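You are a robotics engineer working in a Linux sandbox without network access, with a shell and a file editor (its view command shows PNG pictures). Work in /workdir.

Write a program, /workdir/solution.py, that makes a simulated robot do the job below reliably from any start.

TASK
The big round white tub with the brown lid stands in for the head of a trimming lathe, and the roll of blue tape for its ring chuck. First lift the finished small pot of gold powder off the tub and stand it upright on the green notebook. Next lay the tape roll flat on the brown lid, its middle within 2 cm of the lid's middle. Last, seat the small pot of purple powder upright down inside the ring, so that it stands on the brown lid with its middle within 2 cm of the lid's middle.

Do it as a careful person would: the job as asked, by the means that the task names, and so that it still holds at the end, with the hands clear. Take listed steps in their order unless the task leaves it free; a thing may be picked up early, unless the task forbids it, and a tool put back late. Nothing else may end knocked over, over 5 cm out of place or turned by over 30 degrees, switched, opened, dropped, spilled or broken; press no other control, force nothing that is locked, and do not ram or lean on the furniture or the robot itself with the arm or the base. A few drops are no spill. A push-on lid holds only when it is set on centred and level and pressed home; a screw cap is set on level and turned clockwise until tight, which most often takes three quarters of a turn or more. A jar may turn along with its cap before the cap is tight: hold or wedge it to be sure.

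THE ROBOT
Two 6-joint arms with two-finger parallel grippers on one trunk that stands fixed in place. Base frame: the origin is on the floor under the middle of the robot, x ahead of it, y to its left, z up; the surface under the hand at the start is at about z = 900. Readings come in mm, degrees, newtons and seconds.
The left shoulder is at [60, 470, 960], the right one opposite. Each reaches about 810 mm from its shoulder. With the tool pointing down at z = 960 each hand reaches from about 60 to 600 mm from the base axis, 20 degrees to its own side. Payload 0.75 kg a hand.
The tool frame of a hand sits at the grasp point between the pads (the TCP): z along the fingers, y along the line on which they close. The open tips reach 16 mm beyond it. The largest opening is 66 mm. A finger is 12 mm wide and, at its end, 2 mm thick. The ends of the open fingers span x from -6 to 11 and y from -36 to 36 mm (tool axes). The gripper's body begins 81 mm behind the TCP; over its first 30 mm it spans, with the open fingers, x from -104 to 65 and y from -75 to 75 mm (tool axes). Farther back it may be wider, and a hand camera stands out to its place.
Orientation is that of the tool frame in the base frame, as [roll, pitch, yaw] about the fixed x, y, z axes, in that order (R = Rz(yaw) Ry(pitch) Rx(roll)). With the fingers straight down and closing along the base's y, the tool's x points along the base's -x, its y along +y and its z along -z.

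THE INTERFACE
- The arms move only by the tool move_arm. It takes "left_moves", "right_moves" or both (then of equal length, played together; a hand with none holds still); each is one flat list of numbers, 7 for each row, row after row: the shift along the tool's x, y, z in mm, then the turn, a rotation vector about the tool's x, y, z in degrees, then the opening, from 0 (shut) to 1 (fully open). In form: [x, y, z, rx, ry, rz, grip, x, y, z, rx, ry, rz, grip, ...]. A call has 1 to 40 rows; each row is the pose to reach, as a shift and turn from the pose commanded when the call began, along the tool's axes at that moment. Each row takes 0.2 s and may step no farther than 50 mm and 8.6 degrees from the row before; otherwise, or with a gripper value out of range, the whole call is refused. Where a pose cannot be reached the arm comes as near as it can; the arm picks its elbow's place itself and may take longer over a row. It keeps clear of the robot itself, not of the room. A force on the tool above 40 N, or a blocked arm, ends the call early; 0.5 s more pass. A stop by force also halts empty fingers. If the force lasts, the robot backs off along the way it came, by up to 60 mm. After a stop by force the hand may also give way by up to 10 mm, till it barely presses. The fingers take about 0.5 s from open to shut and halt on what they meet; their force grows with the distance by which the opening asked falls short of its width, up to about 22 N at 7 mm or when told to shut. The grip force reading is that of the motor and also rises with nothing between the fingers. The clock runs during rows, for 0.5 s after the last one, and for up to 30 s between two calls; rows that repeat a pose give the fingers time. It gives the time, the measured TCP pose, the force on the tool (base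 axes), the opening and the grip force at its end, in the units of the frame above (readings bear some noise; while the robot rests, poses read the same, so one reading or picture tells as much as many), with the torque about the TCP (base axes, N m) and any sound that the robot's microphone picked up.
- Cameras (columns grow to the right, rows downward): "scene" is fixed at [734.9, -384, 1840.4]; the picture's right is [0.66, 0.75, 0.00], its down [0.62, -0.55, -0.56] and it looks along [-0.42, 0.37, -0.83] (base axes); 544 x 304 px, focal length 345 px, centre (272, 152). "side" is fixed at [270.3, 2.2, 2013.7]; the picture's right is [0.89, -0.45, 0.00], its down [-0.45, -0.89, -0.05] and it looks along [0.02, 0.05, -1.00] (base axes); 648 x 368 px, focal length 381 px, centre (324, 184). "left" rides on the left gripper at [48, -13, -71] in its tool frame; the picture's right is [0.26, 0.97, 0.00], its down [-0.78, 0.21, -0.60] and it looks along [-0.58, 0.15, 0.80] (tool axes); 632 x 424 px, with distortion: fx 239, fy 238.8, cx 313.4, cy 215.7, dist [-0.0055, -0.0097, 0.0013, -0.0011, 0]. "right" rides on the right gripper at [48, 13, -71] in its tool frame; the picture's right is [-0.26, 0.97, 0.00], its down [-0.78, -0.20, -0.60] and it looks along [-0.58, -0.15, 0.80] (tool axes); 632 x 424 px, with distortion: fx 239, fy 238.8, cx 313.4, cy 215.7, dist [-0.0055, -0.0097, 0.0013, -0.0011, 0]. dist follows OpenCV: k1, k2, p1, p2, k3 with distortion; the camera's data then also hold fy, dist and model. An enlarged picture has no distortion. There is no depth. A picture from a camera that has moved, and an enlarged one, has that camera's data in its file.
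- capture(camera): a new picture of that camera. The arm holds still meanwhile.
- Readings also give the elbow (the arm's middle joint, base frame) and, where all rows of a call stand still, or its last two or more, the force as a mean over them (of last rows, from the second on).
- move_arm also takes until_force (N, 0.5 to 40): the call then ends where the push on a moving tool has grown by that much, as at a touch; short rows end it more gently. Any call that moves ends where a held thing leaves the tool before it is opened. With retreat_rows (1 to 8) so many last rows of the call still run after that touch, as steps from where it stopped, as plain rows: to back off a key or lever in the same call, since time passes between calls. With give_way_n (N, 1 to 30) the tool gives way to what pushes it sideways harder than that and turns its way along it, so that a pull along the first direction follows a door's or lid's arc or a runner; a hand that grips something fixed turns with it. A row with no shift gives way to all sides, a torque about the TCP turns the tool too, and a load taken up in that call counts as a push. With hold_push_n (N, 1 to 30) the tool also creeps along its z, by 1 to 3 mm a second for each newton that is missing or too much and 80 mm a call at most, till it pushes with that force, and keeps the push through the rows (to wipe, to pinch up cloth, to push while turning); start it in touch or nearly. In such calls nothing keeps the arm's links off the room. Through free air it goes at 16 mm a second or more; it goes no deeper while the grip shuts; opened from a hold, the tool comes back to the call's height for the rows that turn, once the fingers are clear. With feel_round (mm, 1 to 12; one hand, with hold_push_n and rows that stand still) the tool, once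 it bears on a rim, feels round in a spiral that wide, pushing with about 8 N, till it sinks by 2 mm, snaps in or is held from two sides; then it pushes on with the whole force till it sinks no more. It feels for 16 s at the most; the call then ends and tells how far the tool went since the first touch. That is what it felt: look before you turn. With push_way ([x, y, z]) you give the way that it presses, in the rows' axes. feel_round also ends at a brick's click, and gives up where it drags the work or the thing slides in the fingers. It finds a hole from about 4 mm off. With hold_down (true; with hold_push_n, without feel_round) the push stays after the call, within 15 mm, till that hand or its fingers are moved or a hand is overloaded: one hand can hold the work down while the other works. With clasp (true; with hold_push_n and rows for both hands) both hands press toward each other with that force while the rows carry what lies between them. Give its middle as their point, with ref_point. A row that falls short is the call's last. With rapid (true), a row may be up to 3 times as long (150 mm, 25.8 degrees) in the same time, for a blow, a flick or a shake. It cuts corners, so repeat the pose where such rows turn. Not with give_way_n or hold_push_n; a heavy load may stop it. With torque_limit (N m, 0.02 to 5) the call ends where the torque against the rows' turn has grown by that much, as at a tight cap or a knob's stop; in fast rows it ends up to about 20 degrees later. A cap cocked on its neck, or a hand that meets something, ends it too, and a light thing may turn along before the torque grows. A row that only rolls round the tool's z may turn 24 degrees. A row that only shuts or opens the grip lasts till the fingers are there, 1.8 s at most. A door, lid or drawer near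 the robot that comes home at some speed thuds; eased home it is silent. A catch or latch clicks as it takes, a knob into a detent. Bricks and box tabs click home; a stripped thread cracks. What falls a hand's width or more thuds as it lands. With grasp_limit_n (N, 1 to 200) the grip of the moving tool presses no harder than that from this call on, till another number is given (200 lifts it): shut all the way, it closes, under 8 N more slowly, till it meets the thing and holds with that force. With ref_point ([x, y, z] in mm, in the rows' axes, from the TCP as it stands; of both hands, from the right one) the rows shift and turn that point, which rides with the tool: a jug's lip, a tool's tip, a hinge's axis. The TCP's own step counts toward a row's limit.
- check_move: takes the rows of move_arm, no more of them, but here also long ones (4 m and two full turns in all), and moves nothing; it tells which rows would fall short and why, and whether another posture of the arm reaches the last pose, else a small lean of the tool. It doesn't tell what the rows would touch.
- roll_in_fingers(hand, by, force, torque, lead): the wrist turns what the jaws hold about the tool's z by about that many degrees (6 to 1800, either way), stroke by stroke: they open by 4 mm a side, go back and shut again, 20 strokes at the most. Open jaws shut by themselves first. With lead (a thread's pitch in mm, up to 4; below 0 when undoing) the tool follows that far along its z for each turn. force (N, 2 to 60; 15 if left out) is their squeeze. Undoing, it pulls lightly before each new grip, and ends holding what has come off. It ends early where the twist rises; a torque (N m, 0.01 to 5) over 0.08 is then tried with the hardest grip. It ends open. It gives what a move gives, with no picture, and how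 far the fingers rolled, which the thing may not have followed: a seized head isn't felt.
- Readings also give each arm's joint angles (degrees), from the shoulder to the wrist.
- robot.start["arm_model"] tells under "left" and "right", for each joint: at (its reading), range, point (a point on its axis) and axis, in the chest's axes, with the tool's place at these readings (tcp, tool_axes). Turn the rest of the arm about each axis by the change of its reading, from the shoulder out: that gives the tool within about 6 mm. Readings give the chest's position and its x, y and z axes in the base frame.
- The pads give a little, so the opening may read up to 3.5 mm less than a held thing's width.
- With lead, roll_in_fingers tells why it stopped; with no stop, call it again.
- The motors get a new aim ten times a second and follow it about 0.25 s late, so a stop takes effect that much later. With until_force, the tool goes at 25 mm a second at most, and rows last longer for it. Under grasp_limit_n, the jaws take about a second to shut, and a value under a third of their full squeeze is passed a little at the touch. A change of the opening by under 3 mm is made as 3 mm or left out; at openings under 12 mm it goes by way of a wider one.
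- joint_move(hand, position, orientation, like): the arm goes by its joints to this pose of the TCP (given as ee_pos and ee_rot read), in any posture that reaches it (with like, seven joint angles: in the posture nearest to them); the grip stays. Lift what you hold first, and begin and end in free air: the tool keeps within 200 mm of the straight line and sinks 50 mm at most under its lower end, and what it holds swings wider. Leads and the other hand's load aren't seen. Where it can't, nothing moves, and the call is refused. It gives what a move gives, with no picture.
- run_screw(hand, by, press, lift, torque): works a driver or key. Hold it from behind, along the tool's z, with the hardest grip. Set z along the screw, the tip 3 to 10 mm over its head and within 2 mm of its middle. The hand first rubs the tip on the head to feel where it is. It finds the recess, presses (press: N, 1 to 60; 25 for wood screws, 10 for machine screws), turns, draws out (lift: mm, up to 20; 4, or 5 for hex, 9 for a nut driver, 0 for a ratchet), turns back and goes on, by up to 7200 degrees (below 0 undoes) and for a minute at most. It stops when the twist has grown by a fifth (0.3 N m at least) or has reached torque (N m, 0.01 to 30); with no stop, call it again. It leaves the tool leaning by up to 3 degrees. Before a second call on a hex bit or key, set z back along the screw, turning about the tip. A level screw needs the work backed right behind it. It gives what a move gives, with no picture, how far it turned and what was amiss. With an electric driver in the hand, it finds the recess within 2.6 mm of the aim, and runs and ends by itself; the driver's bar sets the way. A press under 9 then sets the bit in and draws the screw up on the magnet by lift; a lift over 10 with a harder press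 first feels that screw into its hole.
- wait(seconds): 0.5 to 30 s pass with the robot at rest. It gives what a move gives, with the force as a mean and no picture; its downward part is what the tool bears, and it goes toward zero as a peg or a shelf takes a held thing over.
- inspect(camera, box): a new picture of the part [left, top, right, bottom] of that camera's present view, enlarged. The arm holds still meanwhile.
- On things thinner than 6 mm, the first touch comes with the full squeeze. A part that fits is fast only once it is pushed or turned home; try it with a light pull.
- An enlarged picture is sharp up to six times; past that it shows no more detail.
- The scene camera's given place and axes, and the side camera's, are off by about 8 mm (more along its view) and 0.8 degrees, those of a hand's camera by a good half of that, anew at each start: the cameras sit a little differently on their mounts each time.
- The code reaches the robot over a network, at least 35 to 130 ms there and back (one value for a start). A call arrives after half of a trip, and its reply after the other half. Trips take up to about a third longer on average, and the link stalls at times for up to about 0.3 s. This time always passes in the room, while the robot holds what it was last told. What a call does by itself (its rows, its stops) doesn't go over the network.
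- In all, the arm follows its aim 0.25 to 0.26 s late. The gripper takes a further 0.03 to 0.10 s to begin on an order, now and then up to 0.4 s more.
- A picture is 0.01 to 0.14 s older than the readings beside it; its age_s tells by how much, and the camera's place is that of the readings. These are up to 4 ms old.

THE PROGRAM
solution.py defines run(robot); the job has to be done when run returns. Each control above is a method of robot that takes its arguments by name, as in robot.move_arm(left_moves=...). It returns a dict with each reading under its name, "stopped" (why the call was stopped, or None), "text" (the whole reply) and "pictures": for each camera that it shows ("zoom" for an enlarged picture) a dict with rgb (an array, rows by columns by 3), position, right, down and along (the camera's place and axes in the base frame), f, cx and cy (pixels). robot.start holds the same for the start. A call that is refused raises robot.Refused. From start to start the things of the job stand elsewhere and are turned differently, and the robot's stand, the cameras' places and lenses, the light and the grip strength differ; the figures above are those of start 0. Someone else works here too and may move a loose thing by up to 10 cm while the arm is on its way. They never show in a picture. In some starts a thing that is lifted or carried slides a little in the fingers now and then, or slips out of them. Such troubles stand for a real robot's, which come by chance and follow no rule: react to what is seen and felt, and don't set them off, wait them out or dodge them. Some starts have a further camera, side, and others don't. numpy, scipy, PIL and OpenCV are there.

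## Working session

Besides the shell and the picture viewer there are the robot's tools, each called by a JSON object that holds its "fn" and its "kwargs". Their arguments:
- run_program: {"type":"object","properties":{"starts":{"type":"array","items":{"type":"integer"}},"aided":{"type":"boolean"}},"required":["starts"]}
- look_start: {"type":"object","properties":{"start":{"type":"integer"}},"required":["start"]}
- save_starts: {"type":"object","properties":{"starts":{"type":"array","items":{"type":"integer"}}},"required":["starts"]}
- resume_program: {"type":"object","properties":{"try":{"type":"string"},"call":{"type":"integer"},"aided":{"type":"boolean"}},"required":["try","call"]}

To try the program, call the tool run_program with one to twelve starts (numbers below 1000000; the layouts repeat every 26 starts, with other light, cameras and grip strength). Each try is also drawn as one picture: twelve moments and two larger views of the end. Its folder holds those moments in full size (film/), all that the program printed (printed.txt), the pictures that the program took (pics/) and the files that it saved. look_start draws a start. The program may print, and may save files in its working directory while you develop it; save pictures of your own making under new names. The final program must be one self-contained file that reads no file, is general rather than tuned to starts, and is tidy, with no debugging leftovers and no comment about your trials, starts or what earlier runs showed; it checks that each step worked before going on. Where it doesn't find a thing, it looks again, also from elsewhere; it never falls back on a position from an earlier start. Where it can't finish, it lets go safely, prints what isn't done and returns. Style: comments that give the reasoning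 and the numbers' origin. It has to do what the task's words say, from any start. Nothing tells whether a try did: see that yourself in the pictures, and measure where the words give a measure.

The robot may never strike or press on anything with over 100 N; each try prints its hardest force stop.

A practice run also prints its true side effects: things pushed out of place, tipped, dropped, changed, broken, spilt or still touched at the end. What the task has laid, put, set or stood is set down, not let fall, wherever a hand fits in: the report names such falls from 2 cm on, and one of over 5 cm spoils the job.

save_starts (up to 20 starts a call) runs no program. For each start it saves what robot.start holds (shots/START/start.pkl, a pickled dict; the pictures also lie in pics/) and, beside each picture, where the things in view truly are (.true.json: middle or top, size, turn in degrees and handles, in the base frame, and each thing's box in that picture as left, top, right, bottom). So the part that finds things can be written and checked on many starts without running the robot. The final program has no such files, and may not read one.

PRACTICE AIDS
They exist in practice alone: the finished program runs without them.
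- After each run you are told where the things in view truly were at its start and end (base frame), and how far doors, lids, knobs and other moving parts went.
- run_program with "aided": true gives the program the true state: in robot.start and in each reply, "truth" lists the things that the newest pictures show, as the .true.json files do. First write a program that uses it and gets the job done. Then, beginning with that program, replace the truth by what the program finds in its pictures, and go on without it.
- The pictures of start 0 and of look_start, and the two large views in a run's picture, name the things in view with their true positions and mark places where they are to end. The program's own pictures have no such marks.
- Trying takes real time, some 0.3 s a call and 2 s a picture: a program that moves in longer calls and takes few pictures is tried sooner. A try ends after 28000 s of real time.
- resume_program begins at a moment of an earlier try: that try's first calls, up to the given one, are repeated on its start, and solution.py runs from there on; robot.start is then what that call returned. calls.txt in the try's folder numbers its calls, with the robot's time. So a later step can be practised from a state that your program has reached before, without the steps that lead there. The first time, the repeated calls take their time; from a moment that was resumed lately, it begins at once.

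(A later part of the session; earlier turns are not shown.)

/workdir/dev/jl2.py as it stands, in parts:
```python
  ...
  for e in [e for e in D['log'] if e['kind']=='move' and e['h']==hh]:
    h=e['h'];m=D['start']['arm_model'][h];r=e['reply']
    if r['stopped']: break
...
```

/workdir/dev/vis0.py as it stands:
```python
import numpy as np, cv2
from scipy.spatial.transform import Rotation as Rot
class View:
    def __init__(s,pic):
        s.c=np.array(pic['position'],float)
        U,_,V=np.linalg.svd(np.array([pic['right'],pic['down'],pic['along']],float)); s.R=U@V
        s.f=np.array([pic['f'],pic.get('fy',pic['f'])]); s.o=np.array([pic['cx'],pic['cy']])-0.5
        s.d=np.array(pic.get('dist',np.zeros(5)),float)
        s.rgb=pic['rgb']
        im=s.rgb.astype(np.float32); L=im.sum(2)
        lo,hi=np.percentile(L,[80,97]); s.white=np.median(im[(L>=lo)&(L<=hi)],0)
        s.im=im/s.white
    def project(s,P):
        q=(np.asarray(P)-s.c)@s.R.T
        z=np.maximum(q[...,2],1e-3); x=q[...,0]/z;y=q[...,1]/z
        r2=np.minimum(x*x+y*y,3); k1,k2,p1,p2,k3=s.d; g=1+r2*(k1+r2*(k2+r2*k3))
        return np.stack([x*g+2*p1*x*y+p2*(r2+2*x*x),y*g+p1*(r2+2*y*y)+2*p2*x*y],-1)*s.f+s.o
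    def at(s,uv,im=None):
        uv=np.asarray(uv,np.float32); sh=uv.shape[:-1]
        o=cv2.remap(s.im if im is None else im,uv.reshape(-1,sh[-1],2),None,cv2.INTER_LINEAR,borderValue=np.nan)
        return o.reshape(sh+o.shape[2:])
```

View /tmp/m1.png

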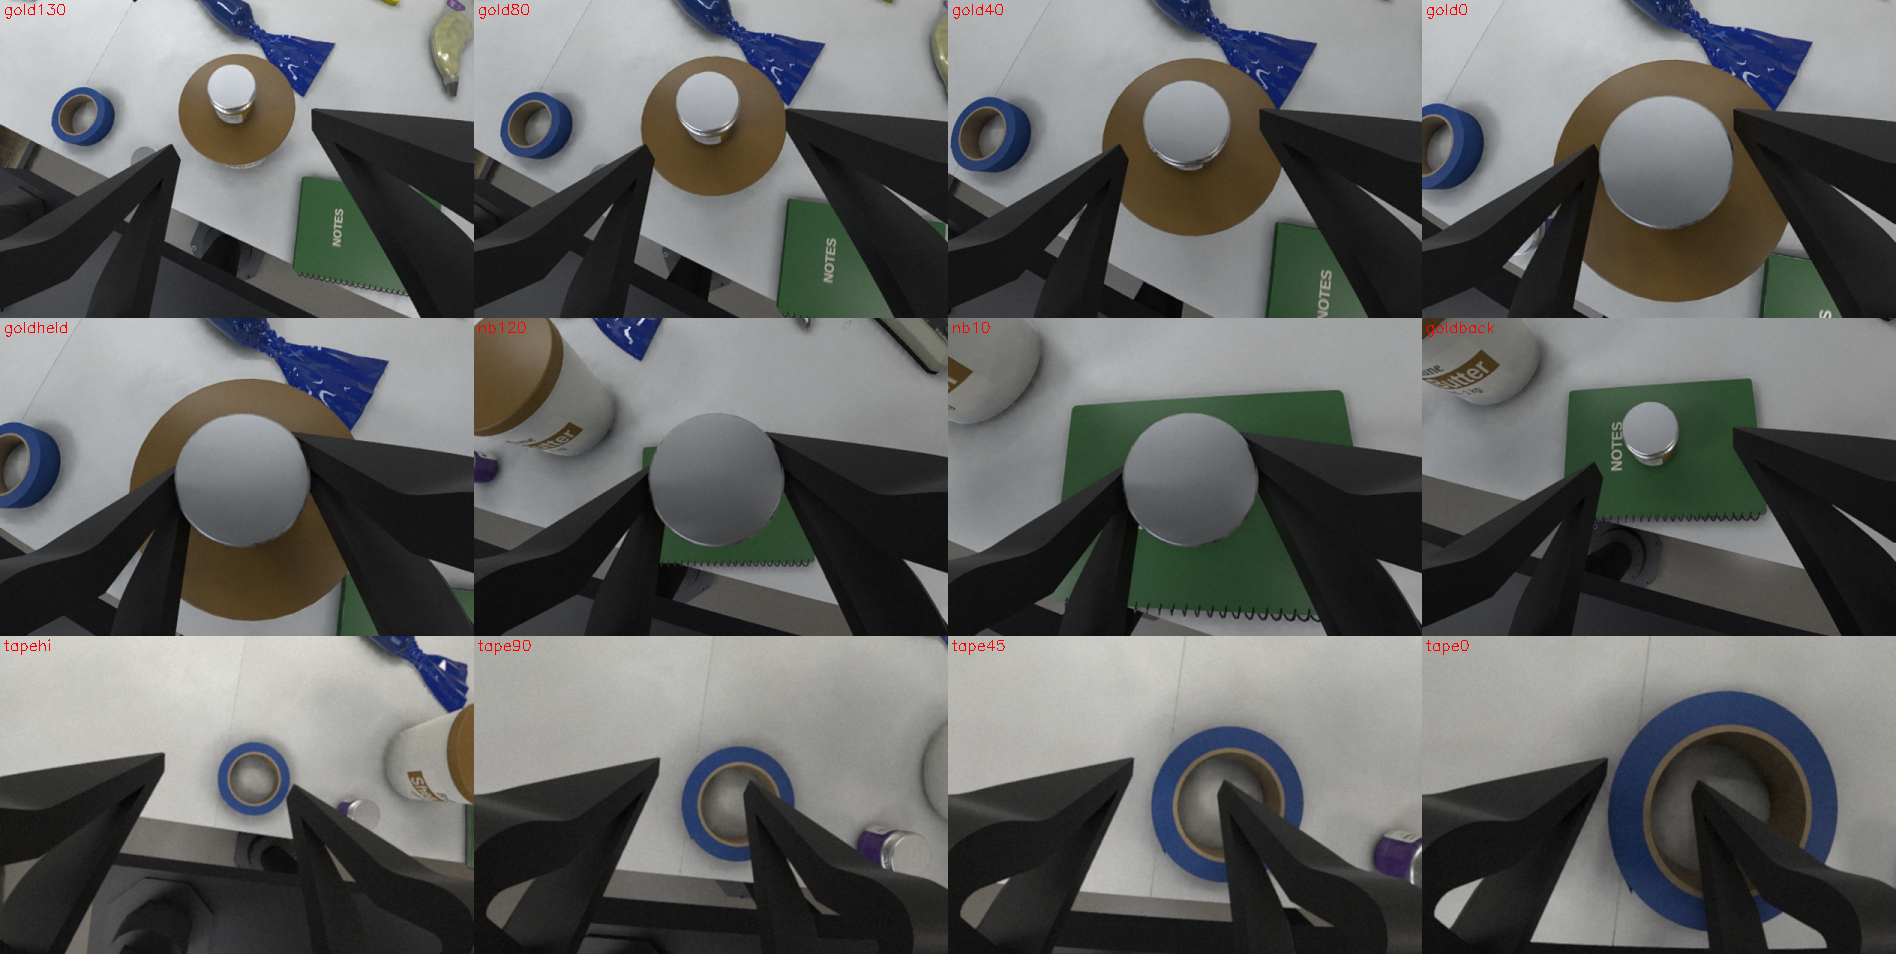

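View /tmp/m2.png

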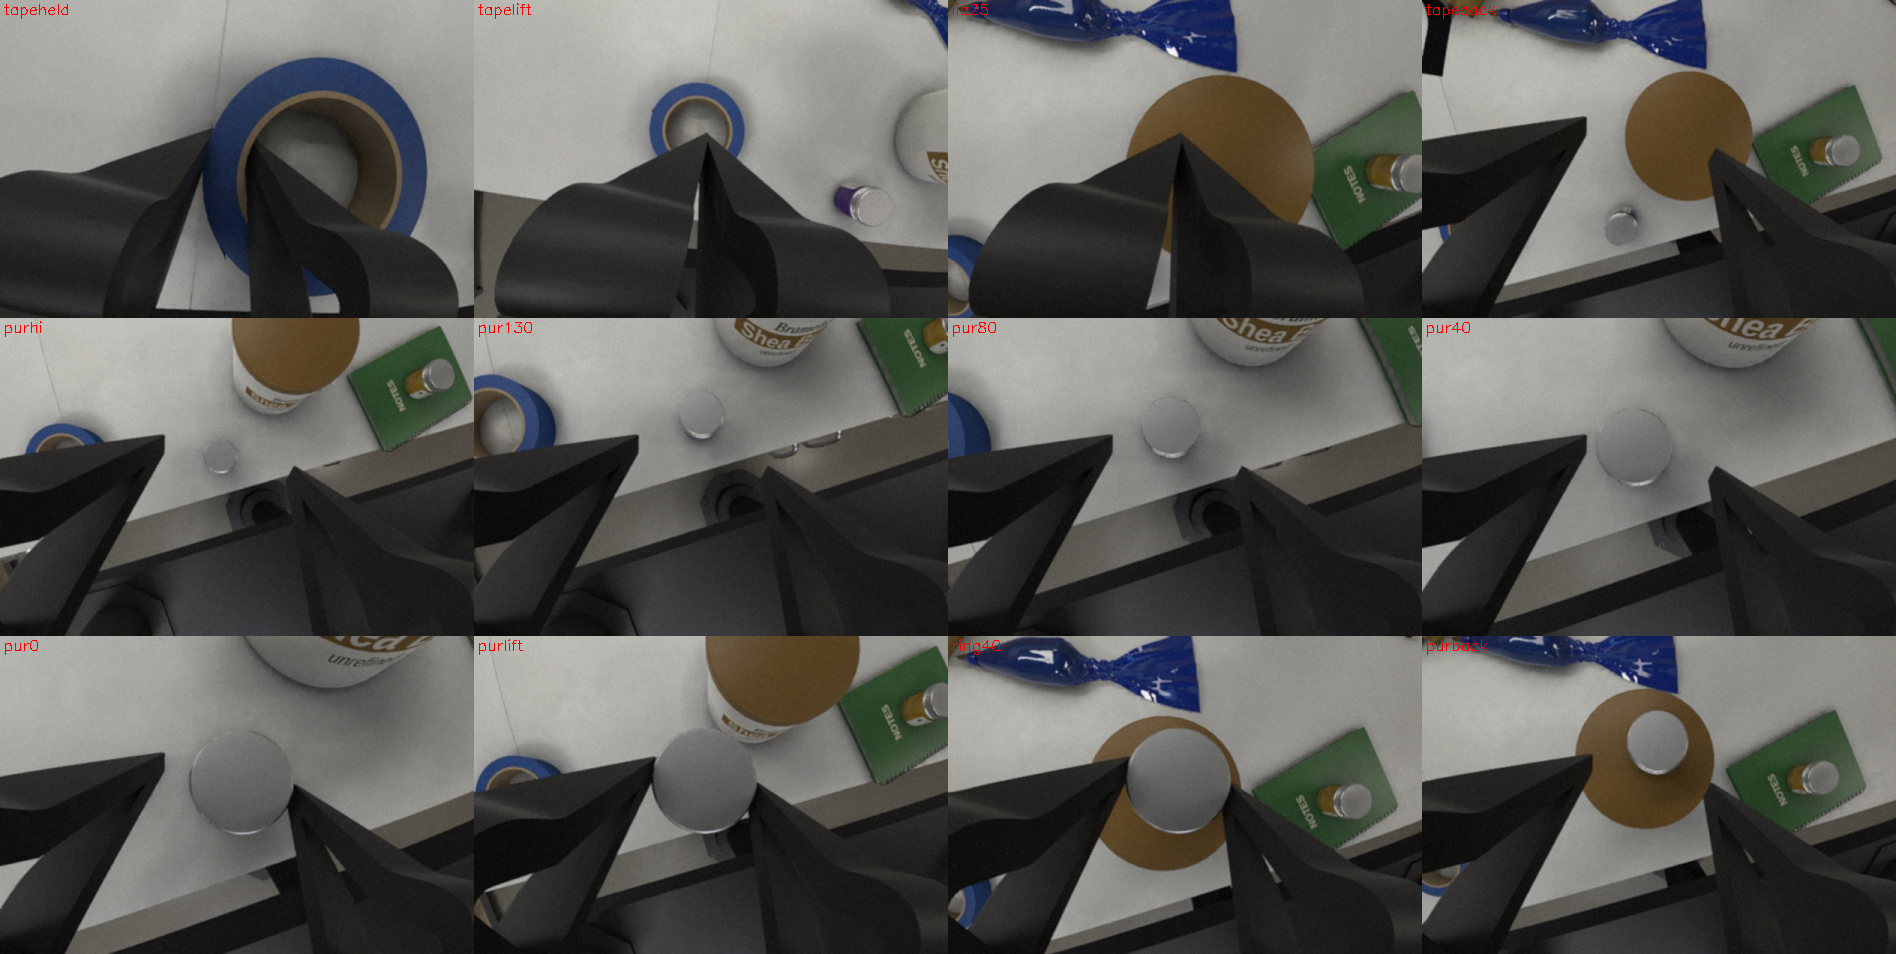

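```bash
cd /workdir; df -h . | tail -1; ls runs/004_start0/pics | head -8; cat runs/004_start0/pics/$(ls runs/004_start0/pics | grep json | head -1); echo; head -20 runs/004_start0/calls.txt; python3 - <<'E'
import pickle,cv2,numpy as np,glob
D=pickle.load(open('runs/004_start0/log.pkl','rb'))
P=[e for e in D['log'] if e['kind']=='pic']
f=sorted(glob.glob('runs/004_start0/pics/*.png'));print(len(P),len(f))
for g in f[:6]:
    im=cv2.imread(g)[:,:,::-1]
    print(g,im.shape, im.shape==P[0]['pic']['rgb'].shape and abs(im.astype(int)-P[0]['pic']['rgb']).max())
print({k:v for k,v in P[0]['pic'].items() if k!='rgb'})
for e in D['log']:
    if e['kind']=='move' and e['reply']['stopped']: print(repr(e['reply']['stopped']));print(e['reply']['text'])
print(D['start']['arm_model']['left'])
print(P[0]['truth'])
E
python3 dev/truecam.py 004
```

```text
/dev/vda        252G  1.6G   80G   2% /
000_left.json
000_left.png
000_right.json
000_right.png
000_scene.json
000_scene.png
000_side.json
000_side.png
{"position": [235.4, 200.3, 1210.0], "right": [-0.2555, 0.9667, 0.0122], "down": [0.7806, 0.1989, 0.5925], "along": [0.5704, 0.1609, -0.8054], "f": 239.0, "cx": 313.4, "cy": 215.7, "fy": 238.8, "dist": [-0.0055, -0.0097, 0.0013, -0.0011, 0], "model": "radial", "age_s": 0.035}
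1 4.6 s move_arm
2 8.3 s move_arm
3 12.8 s move_arm
4 16.0 s move_arm
5 19.7 s move_arm
6 20.5 s move_arm
7 20.6 s capture
8 21.7 s move_arm
9 22.5 s move_arm
10 23.2 s move_arm
11 24.0 s move_arm
12 24.8 s move_arm
13 25.5 s move_arm
14 25.6 s capture
15 26.8 s move_arm
16 27.5 s move_arm
17 28.3 s move_arm
18 29.0 s move_arm
19 29.8 s move_arm
20 30.6 s move_arm
42 46
runs/004_start0/pics/000_left.png (424, 632, 3) 225
runs/004_start0/pics/000_right.png (424, 632, 3) 196
runs/004_start0/pics/000_scene.png (304, 544, 3) False
runs/004_start0/pics/000_side.png (368, 648, 3) False
runs/004_start0/pics/009_right.png (424, 632, 3) 0
runs/004_start0/pics/017_right.png (424, 632, 3) 216
{'position': array([ 373. ,  -17.3, 1224.6]), 'right': array([ 0.3653, -0.9152, -0.1702]), 'down': array([-0.9293, -0.348 , -0.1234]), 'along': array([ 0.0537,  0.2032, -0.9777]), 'f': 239.0, 'cx': 313.4, 'cy': 215.7, 'fy': 238.8, 'dist': array([-0.0055, -0.0097,  0.0013, -0.0011,  0.    ]), 'model': 'radial', 'age_s': 0.028}
'stopped in row 7 (left hand): the held thing left the tool; the commanded pose is now the measured one'
clock: 76.0
left_ee_pos: [376.7, 395.0, 1052.8]
left_ee_rot: [-180.0, -30.8, -0.9]
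left_wrist_force: [-2.7, 1.9, -2.7]
left_torque: [-0.17, -0.2, -0.07]
left_opening: 0.0
left_grip_force: 17.2
left_joint angles: [18.9, -24.8, 0.0, 121.1, -11.2, 54.6, -157.9]
left_elbow: [-8.0, 493.0, 1256.9]
right_ee_pos: [319.7, -469.3, 1154.1]
right_ee_rot: [179.7, -39.8, -19.8]
right_wrist_force: [0.8, -2.7, -0.7]
right_torque: [0.08, -0.08, 0.1]
right_opening: 65.5
right_grip_force: 0.1
right_joint angles: [17.9, -39.1, 0.0, 114.2, -24.4, 73.2, -141.8]
right_elbow: [-76.0, -514.1, 1229.9]
left joints allow a turn about the tool's z of: [10.0, -330.0]
chest position: [-0.1, 0.1, 959.9]
chest axes: [[1.0, 0.0, 0.0], [0.0, 1.0, 0.0], [0.0, 0.0, 1.0]]
stopped in row 7 (left hand): the held thing left the tool; the commanded pose is now the measured one
{'at': [49.0, -1.33, 0.0, 76.62, 0.0, 105.41, 48.89], 'range': [[-175.0, 175.0], [-104.0, 70.0], [0.0, 0.0], [2.0, 178.0], [-175.0, 175.0], [-105.0, 126.0], [-175.0, 175.0]], 'point': [[60.0, 470.0, -48.0], [60.0, 470.0, 0.0], [60.0, 470.0, 0.0], [94.5, 430.3, 301.3], [221.4, 284.4, 352.1], [284.8, 211.4, 377.5], [284.0, 212.3, 272.8]], 'axis': [[0.0, 0.0, -1.0], [0.7547, 0.6561, 0.0], [0.0, 0.0, 0.0], [0.7547, 0.6561, 0.0], [-0.6346, 0.7299, -0.254], [0.7547, 0.6561, 0.0001], [0.0079, -0.0092, 0.9999]], 'slides': [False, False, False, False, False, False, False], 'tcp': [283.3, 213.2, 177.8], 'tool_axes': [[-1.0, 0.0011, 0.0071], [0.0012, 1.0, 0.0091], [-0.0071, 0.0092, -0.9999]]}
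[{'name': 'small mica jar', 'centre': [460.0, 50.0, 1030.0], 'size': [48.0, 48.0, 41.0], 'yaw': -90.0, 'tilt': 0, 'foot_top_z': [1010.0, 1051.0]}, {'name': 'notebook', 'centre': [378.0, -197.0, 906.0], 'size': [155.0, 210.0, 13.0], 'yaw': 14.0, 'tilt': 0, 'foot_top_z': [900.0, 913.0]}, {'name': 'masking tape', 'centre': [377.0, 348.0, 912.0], 'size': [112.0, 112.0, 25.0], 'yaw': -137.0, 'tilt': 0, 'foot_top_z': [900.0, 925.0]}, {'name': 'shea butter tub', 'centre': [460.0, 50.0, 955.0], 'size': [144.0, 144.0, 110.0], 'yaw': -90.0, 'tilt': 0, 'foot_top_z': [900.0, 1010.0]}, {'name': 'small mica jar', 'centre': [350.0, 170.0, 920.0], 'size': [48.0, 48.0, 41.0], 'yaw': 90.0, 'tilt': 0, 'foot_top_z': [900.0, 941.0]}, {'name': 'jar lid', 'centre': [460.0, 50.0, 1047.0], 'size': [51.0, 51.0, 12.0], 'yaw': -90.0, 'tilt': 0, 'foot_top_z': [1042.0, 1053.0]}, {'name': 'jar lid', 'centre': [350.0, 170.0, 937.0], 'size': [51.0, 51.0, 12.0], 'yaw': 90.0, 'tilt': 0, 'foot_top_z': [932.0, 943.0]}, {'name': 'blue piping bag', 'centre': [663.0, 117.0, 914.0], 'corners': [[715.0, 245.0, 912.0], [704.0, 249.0, 914.0], [585.0, -29.0, 909.0], [661.0, -20.0, 909.0]], 'top_z': 942.0}]
r gold130   cam [-1.4 11.3 -7.7] rot [-3.9 -3.6  0.9] | tcp [ 3.7  5.7 -8.1] tool [-1.3 -2.9 10.1] [-3.1  1.  -4.3] res 0.46 sd 0.43 [26 90 86 83]
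r gold80    cam [ 1.7 13.2 -7.1] rot [-4.3 -2.6  1. ] | tcp [ 5.3  6.9 -7.8] tool [ 0.4 -3.1 11.3] [-2.9 -0.1 -4.3] res 0.43 sd 0.44 [26 90 85 71]
r gold40    cam [ 0.3 12.9 -9. ] rot [-4.2 -2.9  1.2] | tcp [ 4.2  6.9 -9.6] tool [-1.5 -3.7 11.9] [-2.8  0.2 -4.4] res 0.47 sd 0.30 [19 86 90 63]
r gold0     cam [ -1.3  13.  -10.2] rot [-4.  -3.3  1.4] | tcp [  3.2   7.3 -10.7] tool [-2.6 -4.5 12.2] [-2.8  0.7 -4.6] res 0.50 sd 0.33 [ 3 49 50 56]
r goldheld  cam [ -1.2  12.6 -10. ] rot [-4.1 -3.3  1.4] | tcp [  3.3   6.9 -10.4] tool [-2.5 -4.2 11.9] [-2.8  0.6 -4.6] res 0.31 sd 0.36 [ 2 49 49 53]
r goldlift  cam [-1.  12.4 -9.4] rot [-4.  -3.2  1.1] | tcp [ 3.4  6.7 -9.9] tool [-2.4 -4.  11.6] [-2.9  0.6 -4.4] res 0.48 sd 0.28 [ 8 90 88 52]
r nb120     cam [-13.3   6.1 -21.8] rot [-1.8 -3.4 -1. ] | tcp [ -8.    3.2 -21.5] tool [-19.4  -6.2  11.1] [-2.8  2.5 -1.3] res 0.23 sd 0.93 [ 4  0  0 39]
r nb30      cam [ 84.9 -73.8 -65.2] rot [24.4 14.4 17.9] | tcp [ 54.8 -41.8 -49.9] tool [-9.9 58.2 61.4] [32.4 -4.8  7.2] res 0.24 sd 0.87 [32  0  0  5]
r nb5       cam [ 4.8 15.2 -7.4] rot [-4.  -2.8  3.4] | tcp [ 8.  10.  -7.7] tool [ 2.4 -6.6 13.3] [-1.   1.2 -5.7] res 0.17 sd 0.78 [37]
r nb0       cam [ 5.7 12.4 -7.2] rot [-3.4 -2.5  3.8] | tcp [ 8.4  8.2 -7.5] tool [ 2.4 -4.8 12.9] [-0.2  1.2 -5.5] res 0.21 sd 0.80 [37]
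r nb-3      cam [ 4.7 14.5 -7.2] rot [-3.9 -2.8  3.5] | tcp [ 8.   9.6 -7.5] tool [ 2.4 -6.2 13. ] [-0.8  1.3 -5.7] res 0.19 sd 0.73 [37]
r goldfree  cam [ 4.  14.9 -7.6] rot [-3.9 -3.   3.3] | tcp [ 7.7  9.9 -7.9] tool [ 2.  -6.6 13.1] [-1.   1.5 -5.7] res 0.20 sd 0.38 [39]
l tapehi    cam [37.6 -8.8 -0. ] rot [ 3.3  4.  -5. ] | tcp [30.5 -3.2 -0.3] tool [25.5  2.7 16.9] [ 0.1 -4.2  5.9] res 0.50 sd 0.63 [12 86 90 33]
l lid25     cam [ -3.3 -16.   -0. ] rot [ 2.4 -3.9 -2.1] | tcp [  2.3 -12.1  -0.8] tool [6.  9.9 4.5] [2.2 2.4 3.8] res 0.23 sd 0.29 [21 13 27 50]
l lid10     cam [ -3.3 -16.4  -0.3] rot [ 2.4 -3.9 -2.3] | tcp [  2.4 -12.5  -1. ] tool [ 6.1 10.2  4.8] [2.1 2.5 3.9] res 0.24 sd 0.35 [16 11 21 46]
l lid5      cam [ -3.7 -16.4  -0.3] rot [ 2.4 -4.1 -2.4] | tcp [  2.1 -12.5  -1. ] tool [ 5.9 10.2  4.7] [2.2 2.6 4.1] res 0.23 sd 0.50 [16 10 17 42]
l lid0      cam [ -3.2 -16.6  -0.4] rot [ 2.4 -3.9 -2.4] | tcp [  2.4 -12.7  -1.1] tool [ 6.1 10.3  4.9] [2.1 2.5 4. ] res 0.24 sd 0.60 [15 10 16 43]
l lid-3     cam [ -4.1 -16.5  -0.1] rot [ 2.4 -4.2 -2.5] | tcp [  2.  -12.6  -0.9] tool [ 5.8 10.5  4.5] [2.1 2.7 4.2] res 0.26 sd 0.43 [16 10  9 43]
l tapefree  cam [ -2.4 -18.4   0.1] rot [ 3.  -3.5 -2.7] | tcp [  2.5 -13.6  -0.7] tool [ 6.7 11.1  4.9] [2.2 1.8 4.5] res 0.23 sd 0.61 [14  0  0 53]
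l tapeback  cam [ -6.7 -13.7   0.6] rot [ 2.2 -4.8 -1.6] | tcp [  0.4 -10.1  -0.2] tool [4.2 8.9 2.4] [2.8 3.4 3.4] res 0.26 sd 0.39 [37  7  8 79]
l purhi     cam [ -9.8 -11.2  -3.7] rot [ 1.5 -5.5 -2. ] | tcp [-1.8 -8.8 -4.3] tool [-0.2  8.7  4.7] [2.2 4.3 3.6] res 0.49 sd 0.28 [43 32 31 48]
l purlift   cam [ -8.9 -10.9  -2.2] rot [ 1.4 -5.3 -2.4] | tcp [-1.1 -8.6 -2.8] tool [1.  8.2 3.7] [1.9 4.2 3.8] res 0.48 sd 0.23 [27 30 31 46]
l ring40    cam [ -6.  -15.3   0.9] rot [ 2.1 -4.5 -1.5] | tcp [  0.6 -12.    0.2] tool [ 5.2 10.4  2.9] [2.5 3.1 3.4] res 0.27 sd 0.37 [38  8 20 65]
l ring20    cam [ -4.2 -15.9   0.5] rot [ 2.1 -4.  -1.7] | tcp [  1.7 -12.5  -0.2] tool [ 6.1 10.4  3.6] [2.3 2.7 3.3] res 0.27 sd 0.37 [39 19  8 66]
l ring10    cam [ -4.3 -15.6   0.3] rot [ 2.  -4.1 -1.8] | tcp [  1.7 -12.4  -0.4] tool [ 6.  10.4  3.8] [2.2 2.8 3.3] res 0.22 sd 0.37 [33 17  0 65]
l ring5     cam [ -5.1 -15.7   0.2] rot [ 2.  -4.4 -1.8] | tcp [  1.4 -12.5  -0.5] tool [ 5.8 10.6  3.8] [2.3 3.1 3.4] res 0.26 sd 0.46 [37 17  0 65]
l ring0     cam [ -8.1 -16.4   0.3] rot [ 2.1 -5.3 -2.1] | tcp [ -0.3 -13.   -0.5] tool [ 4.7 11.7  3.1] [2.6 3.8 3.9] res 0.27 sd 0.47 [34 15  0 64]
l ring-3    cam [ -7.6 -16.3   0.6] rot [ 2.1 -5.2 -2.1] | tcp [  0.  -13.   -0.1] tool [ 5.  11.6  3. ] [2.5 3.7 3.9] res 0.27 sd 0.54 [34 13  0 64]
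l purfree   cam [ -7.4 -16.4   0.4] rot [ 2.1 -5.1 -2.2] | tcp [  0.2 -13.   -0.3] tool [ 5.  11.5  3.2] [2.5 3.7 4. ] res 0.24 sd 0.36 [32 11  0 65]
l purback   cam [ -5.  -15.4   0.7] rot [ 2.2 -4.2 -1.6] | tcp [  1.2 -12.   -0. ] tool [ 5.6 10.2  3. ] [2.5 2.9 3.2] res 0.29 sd 0.23 [45 10 19 77]
```

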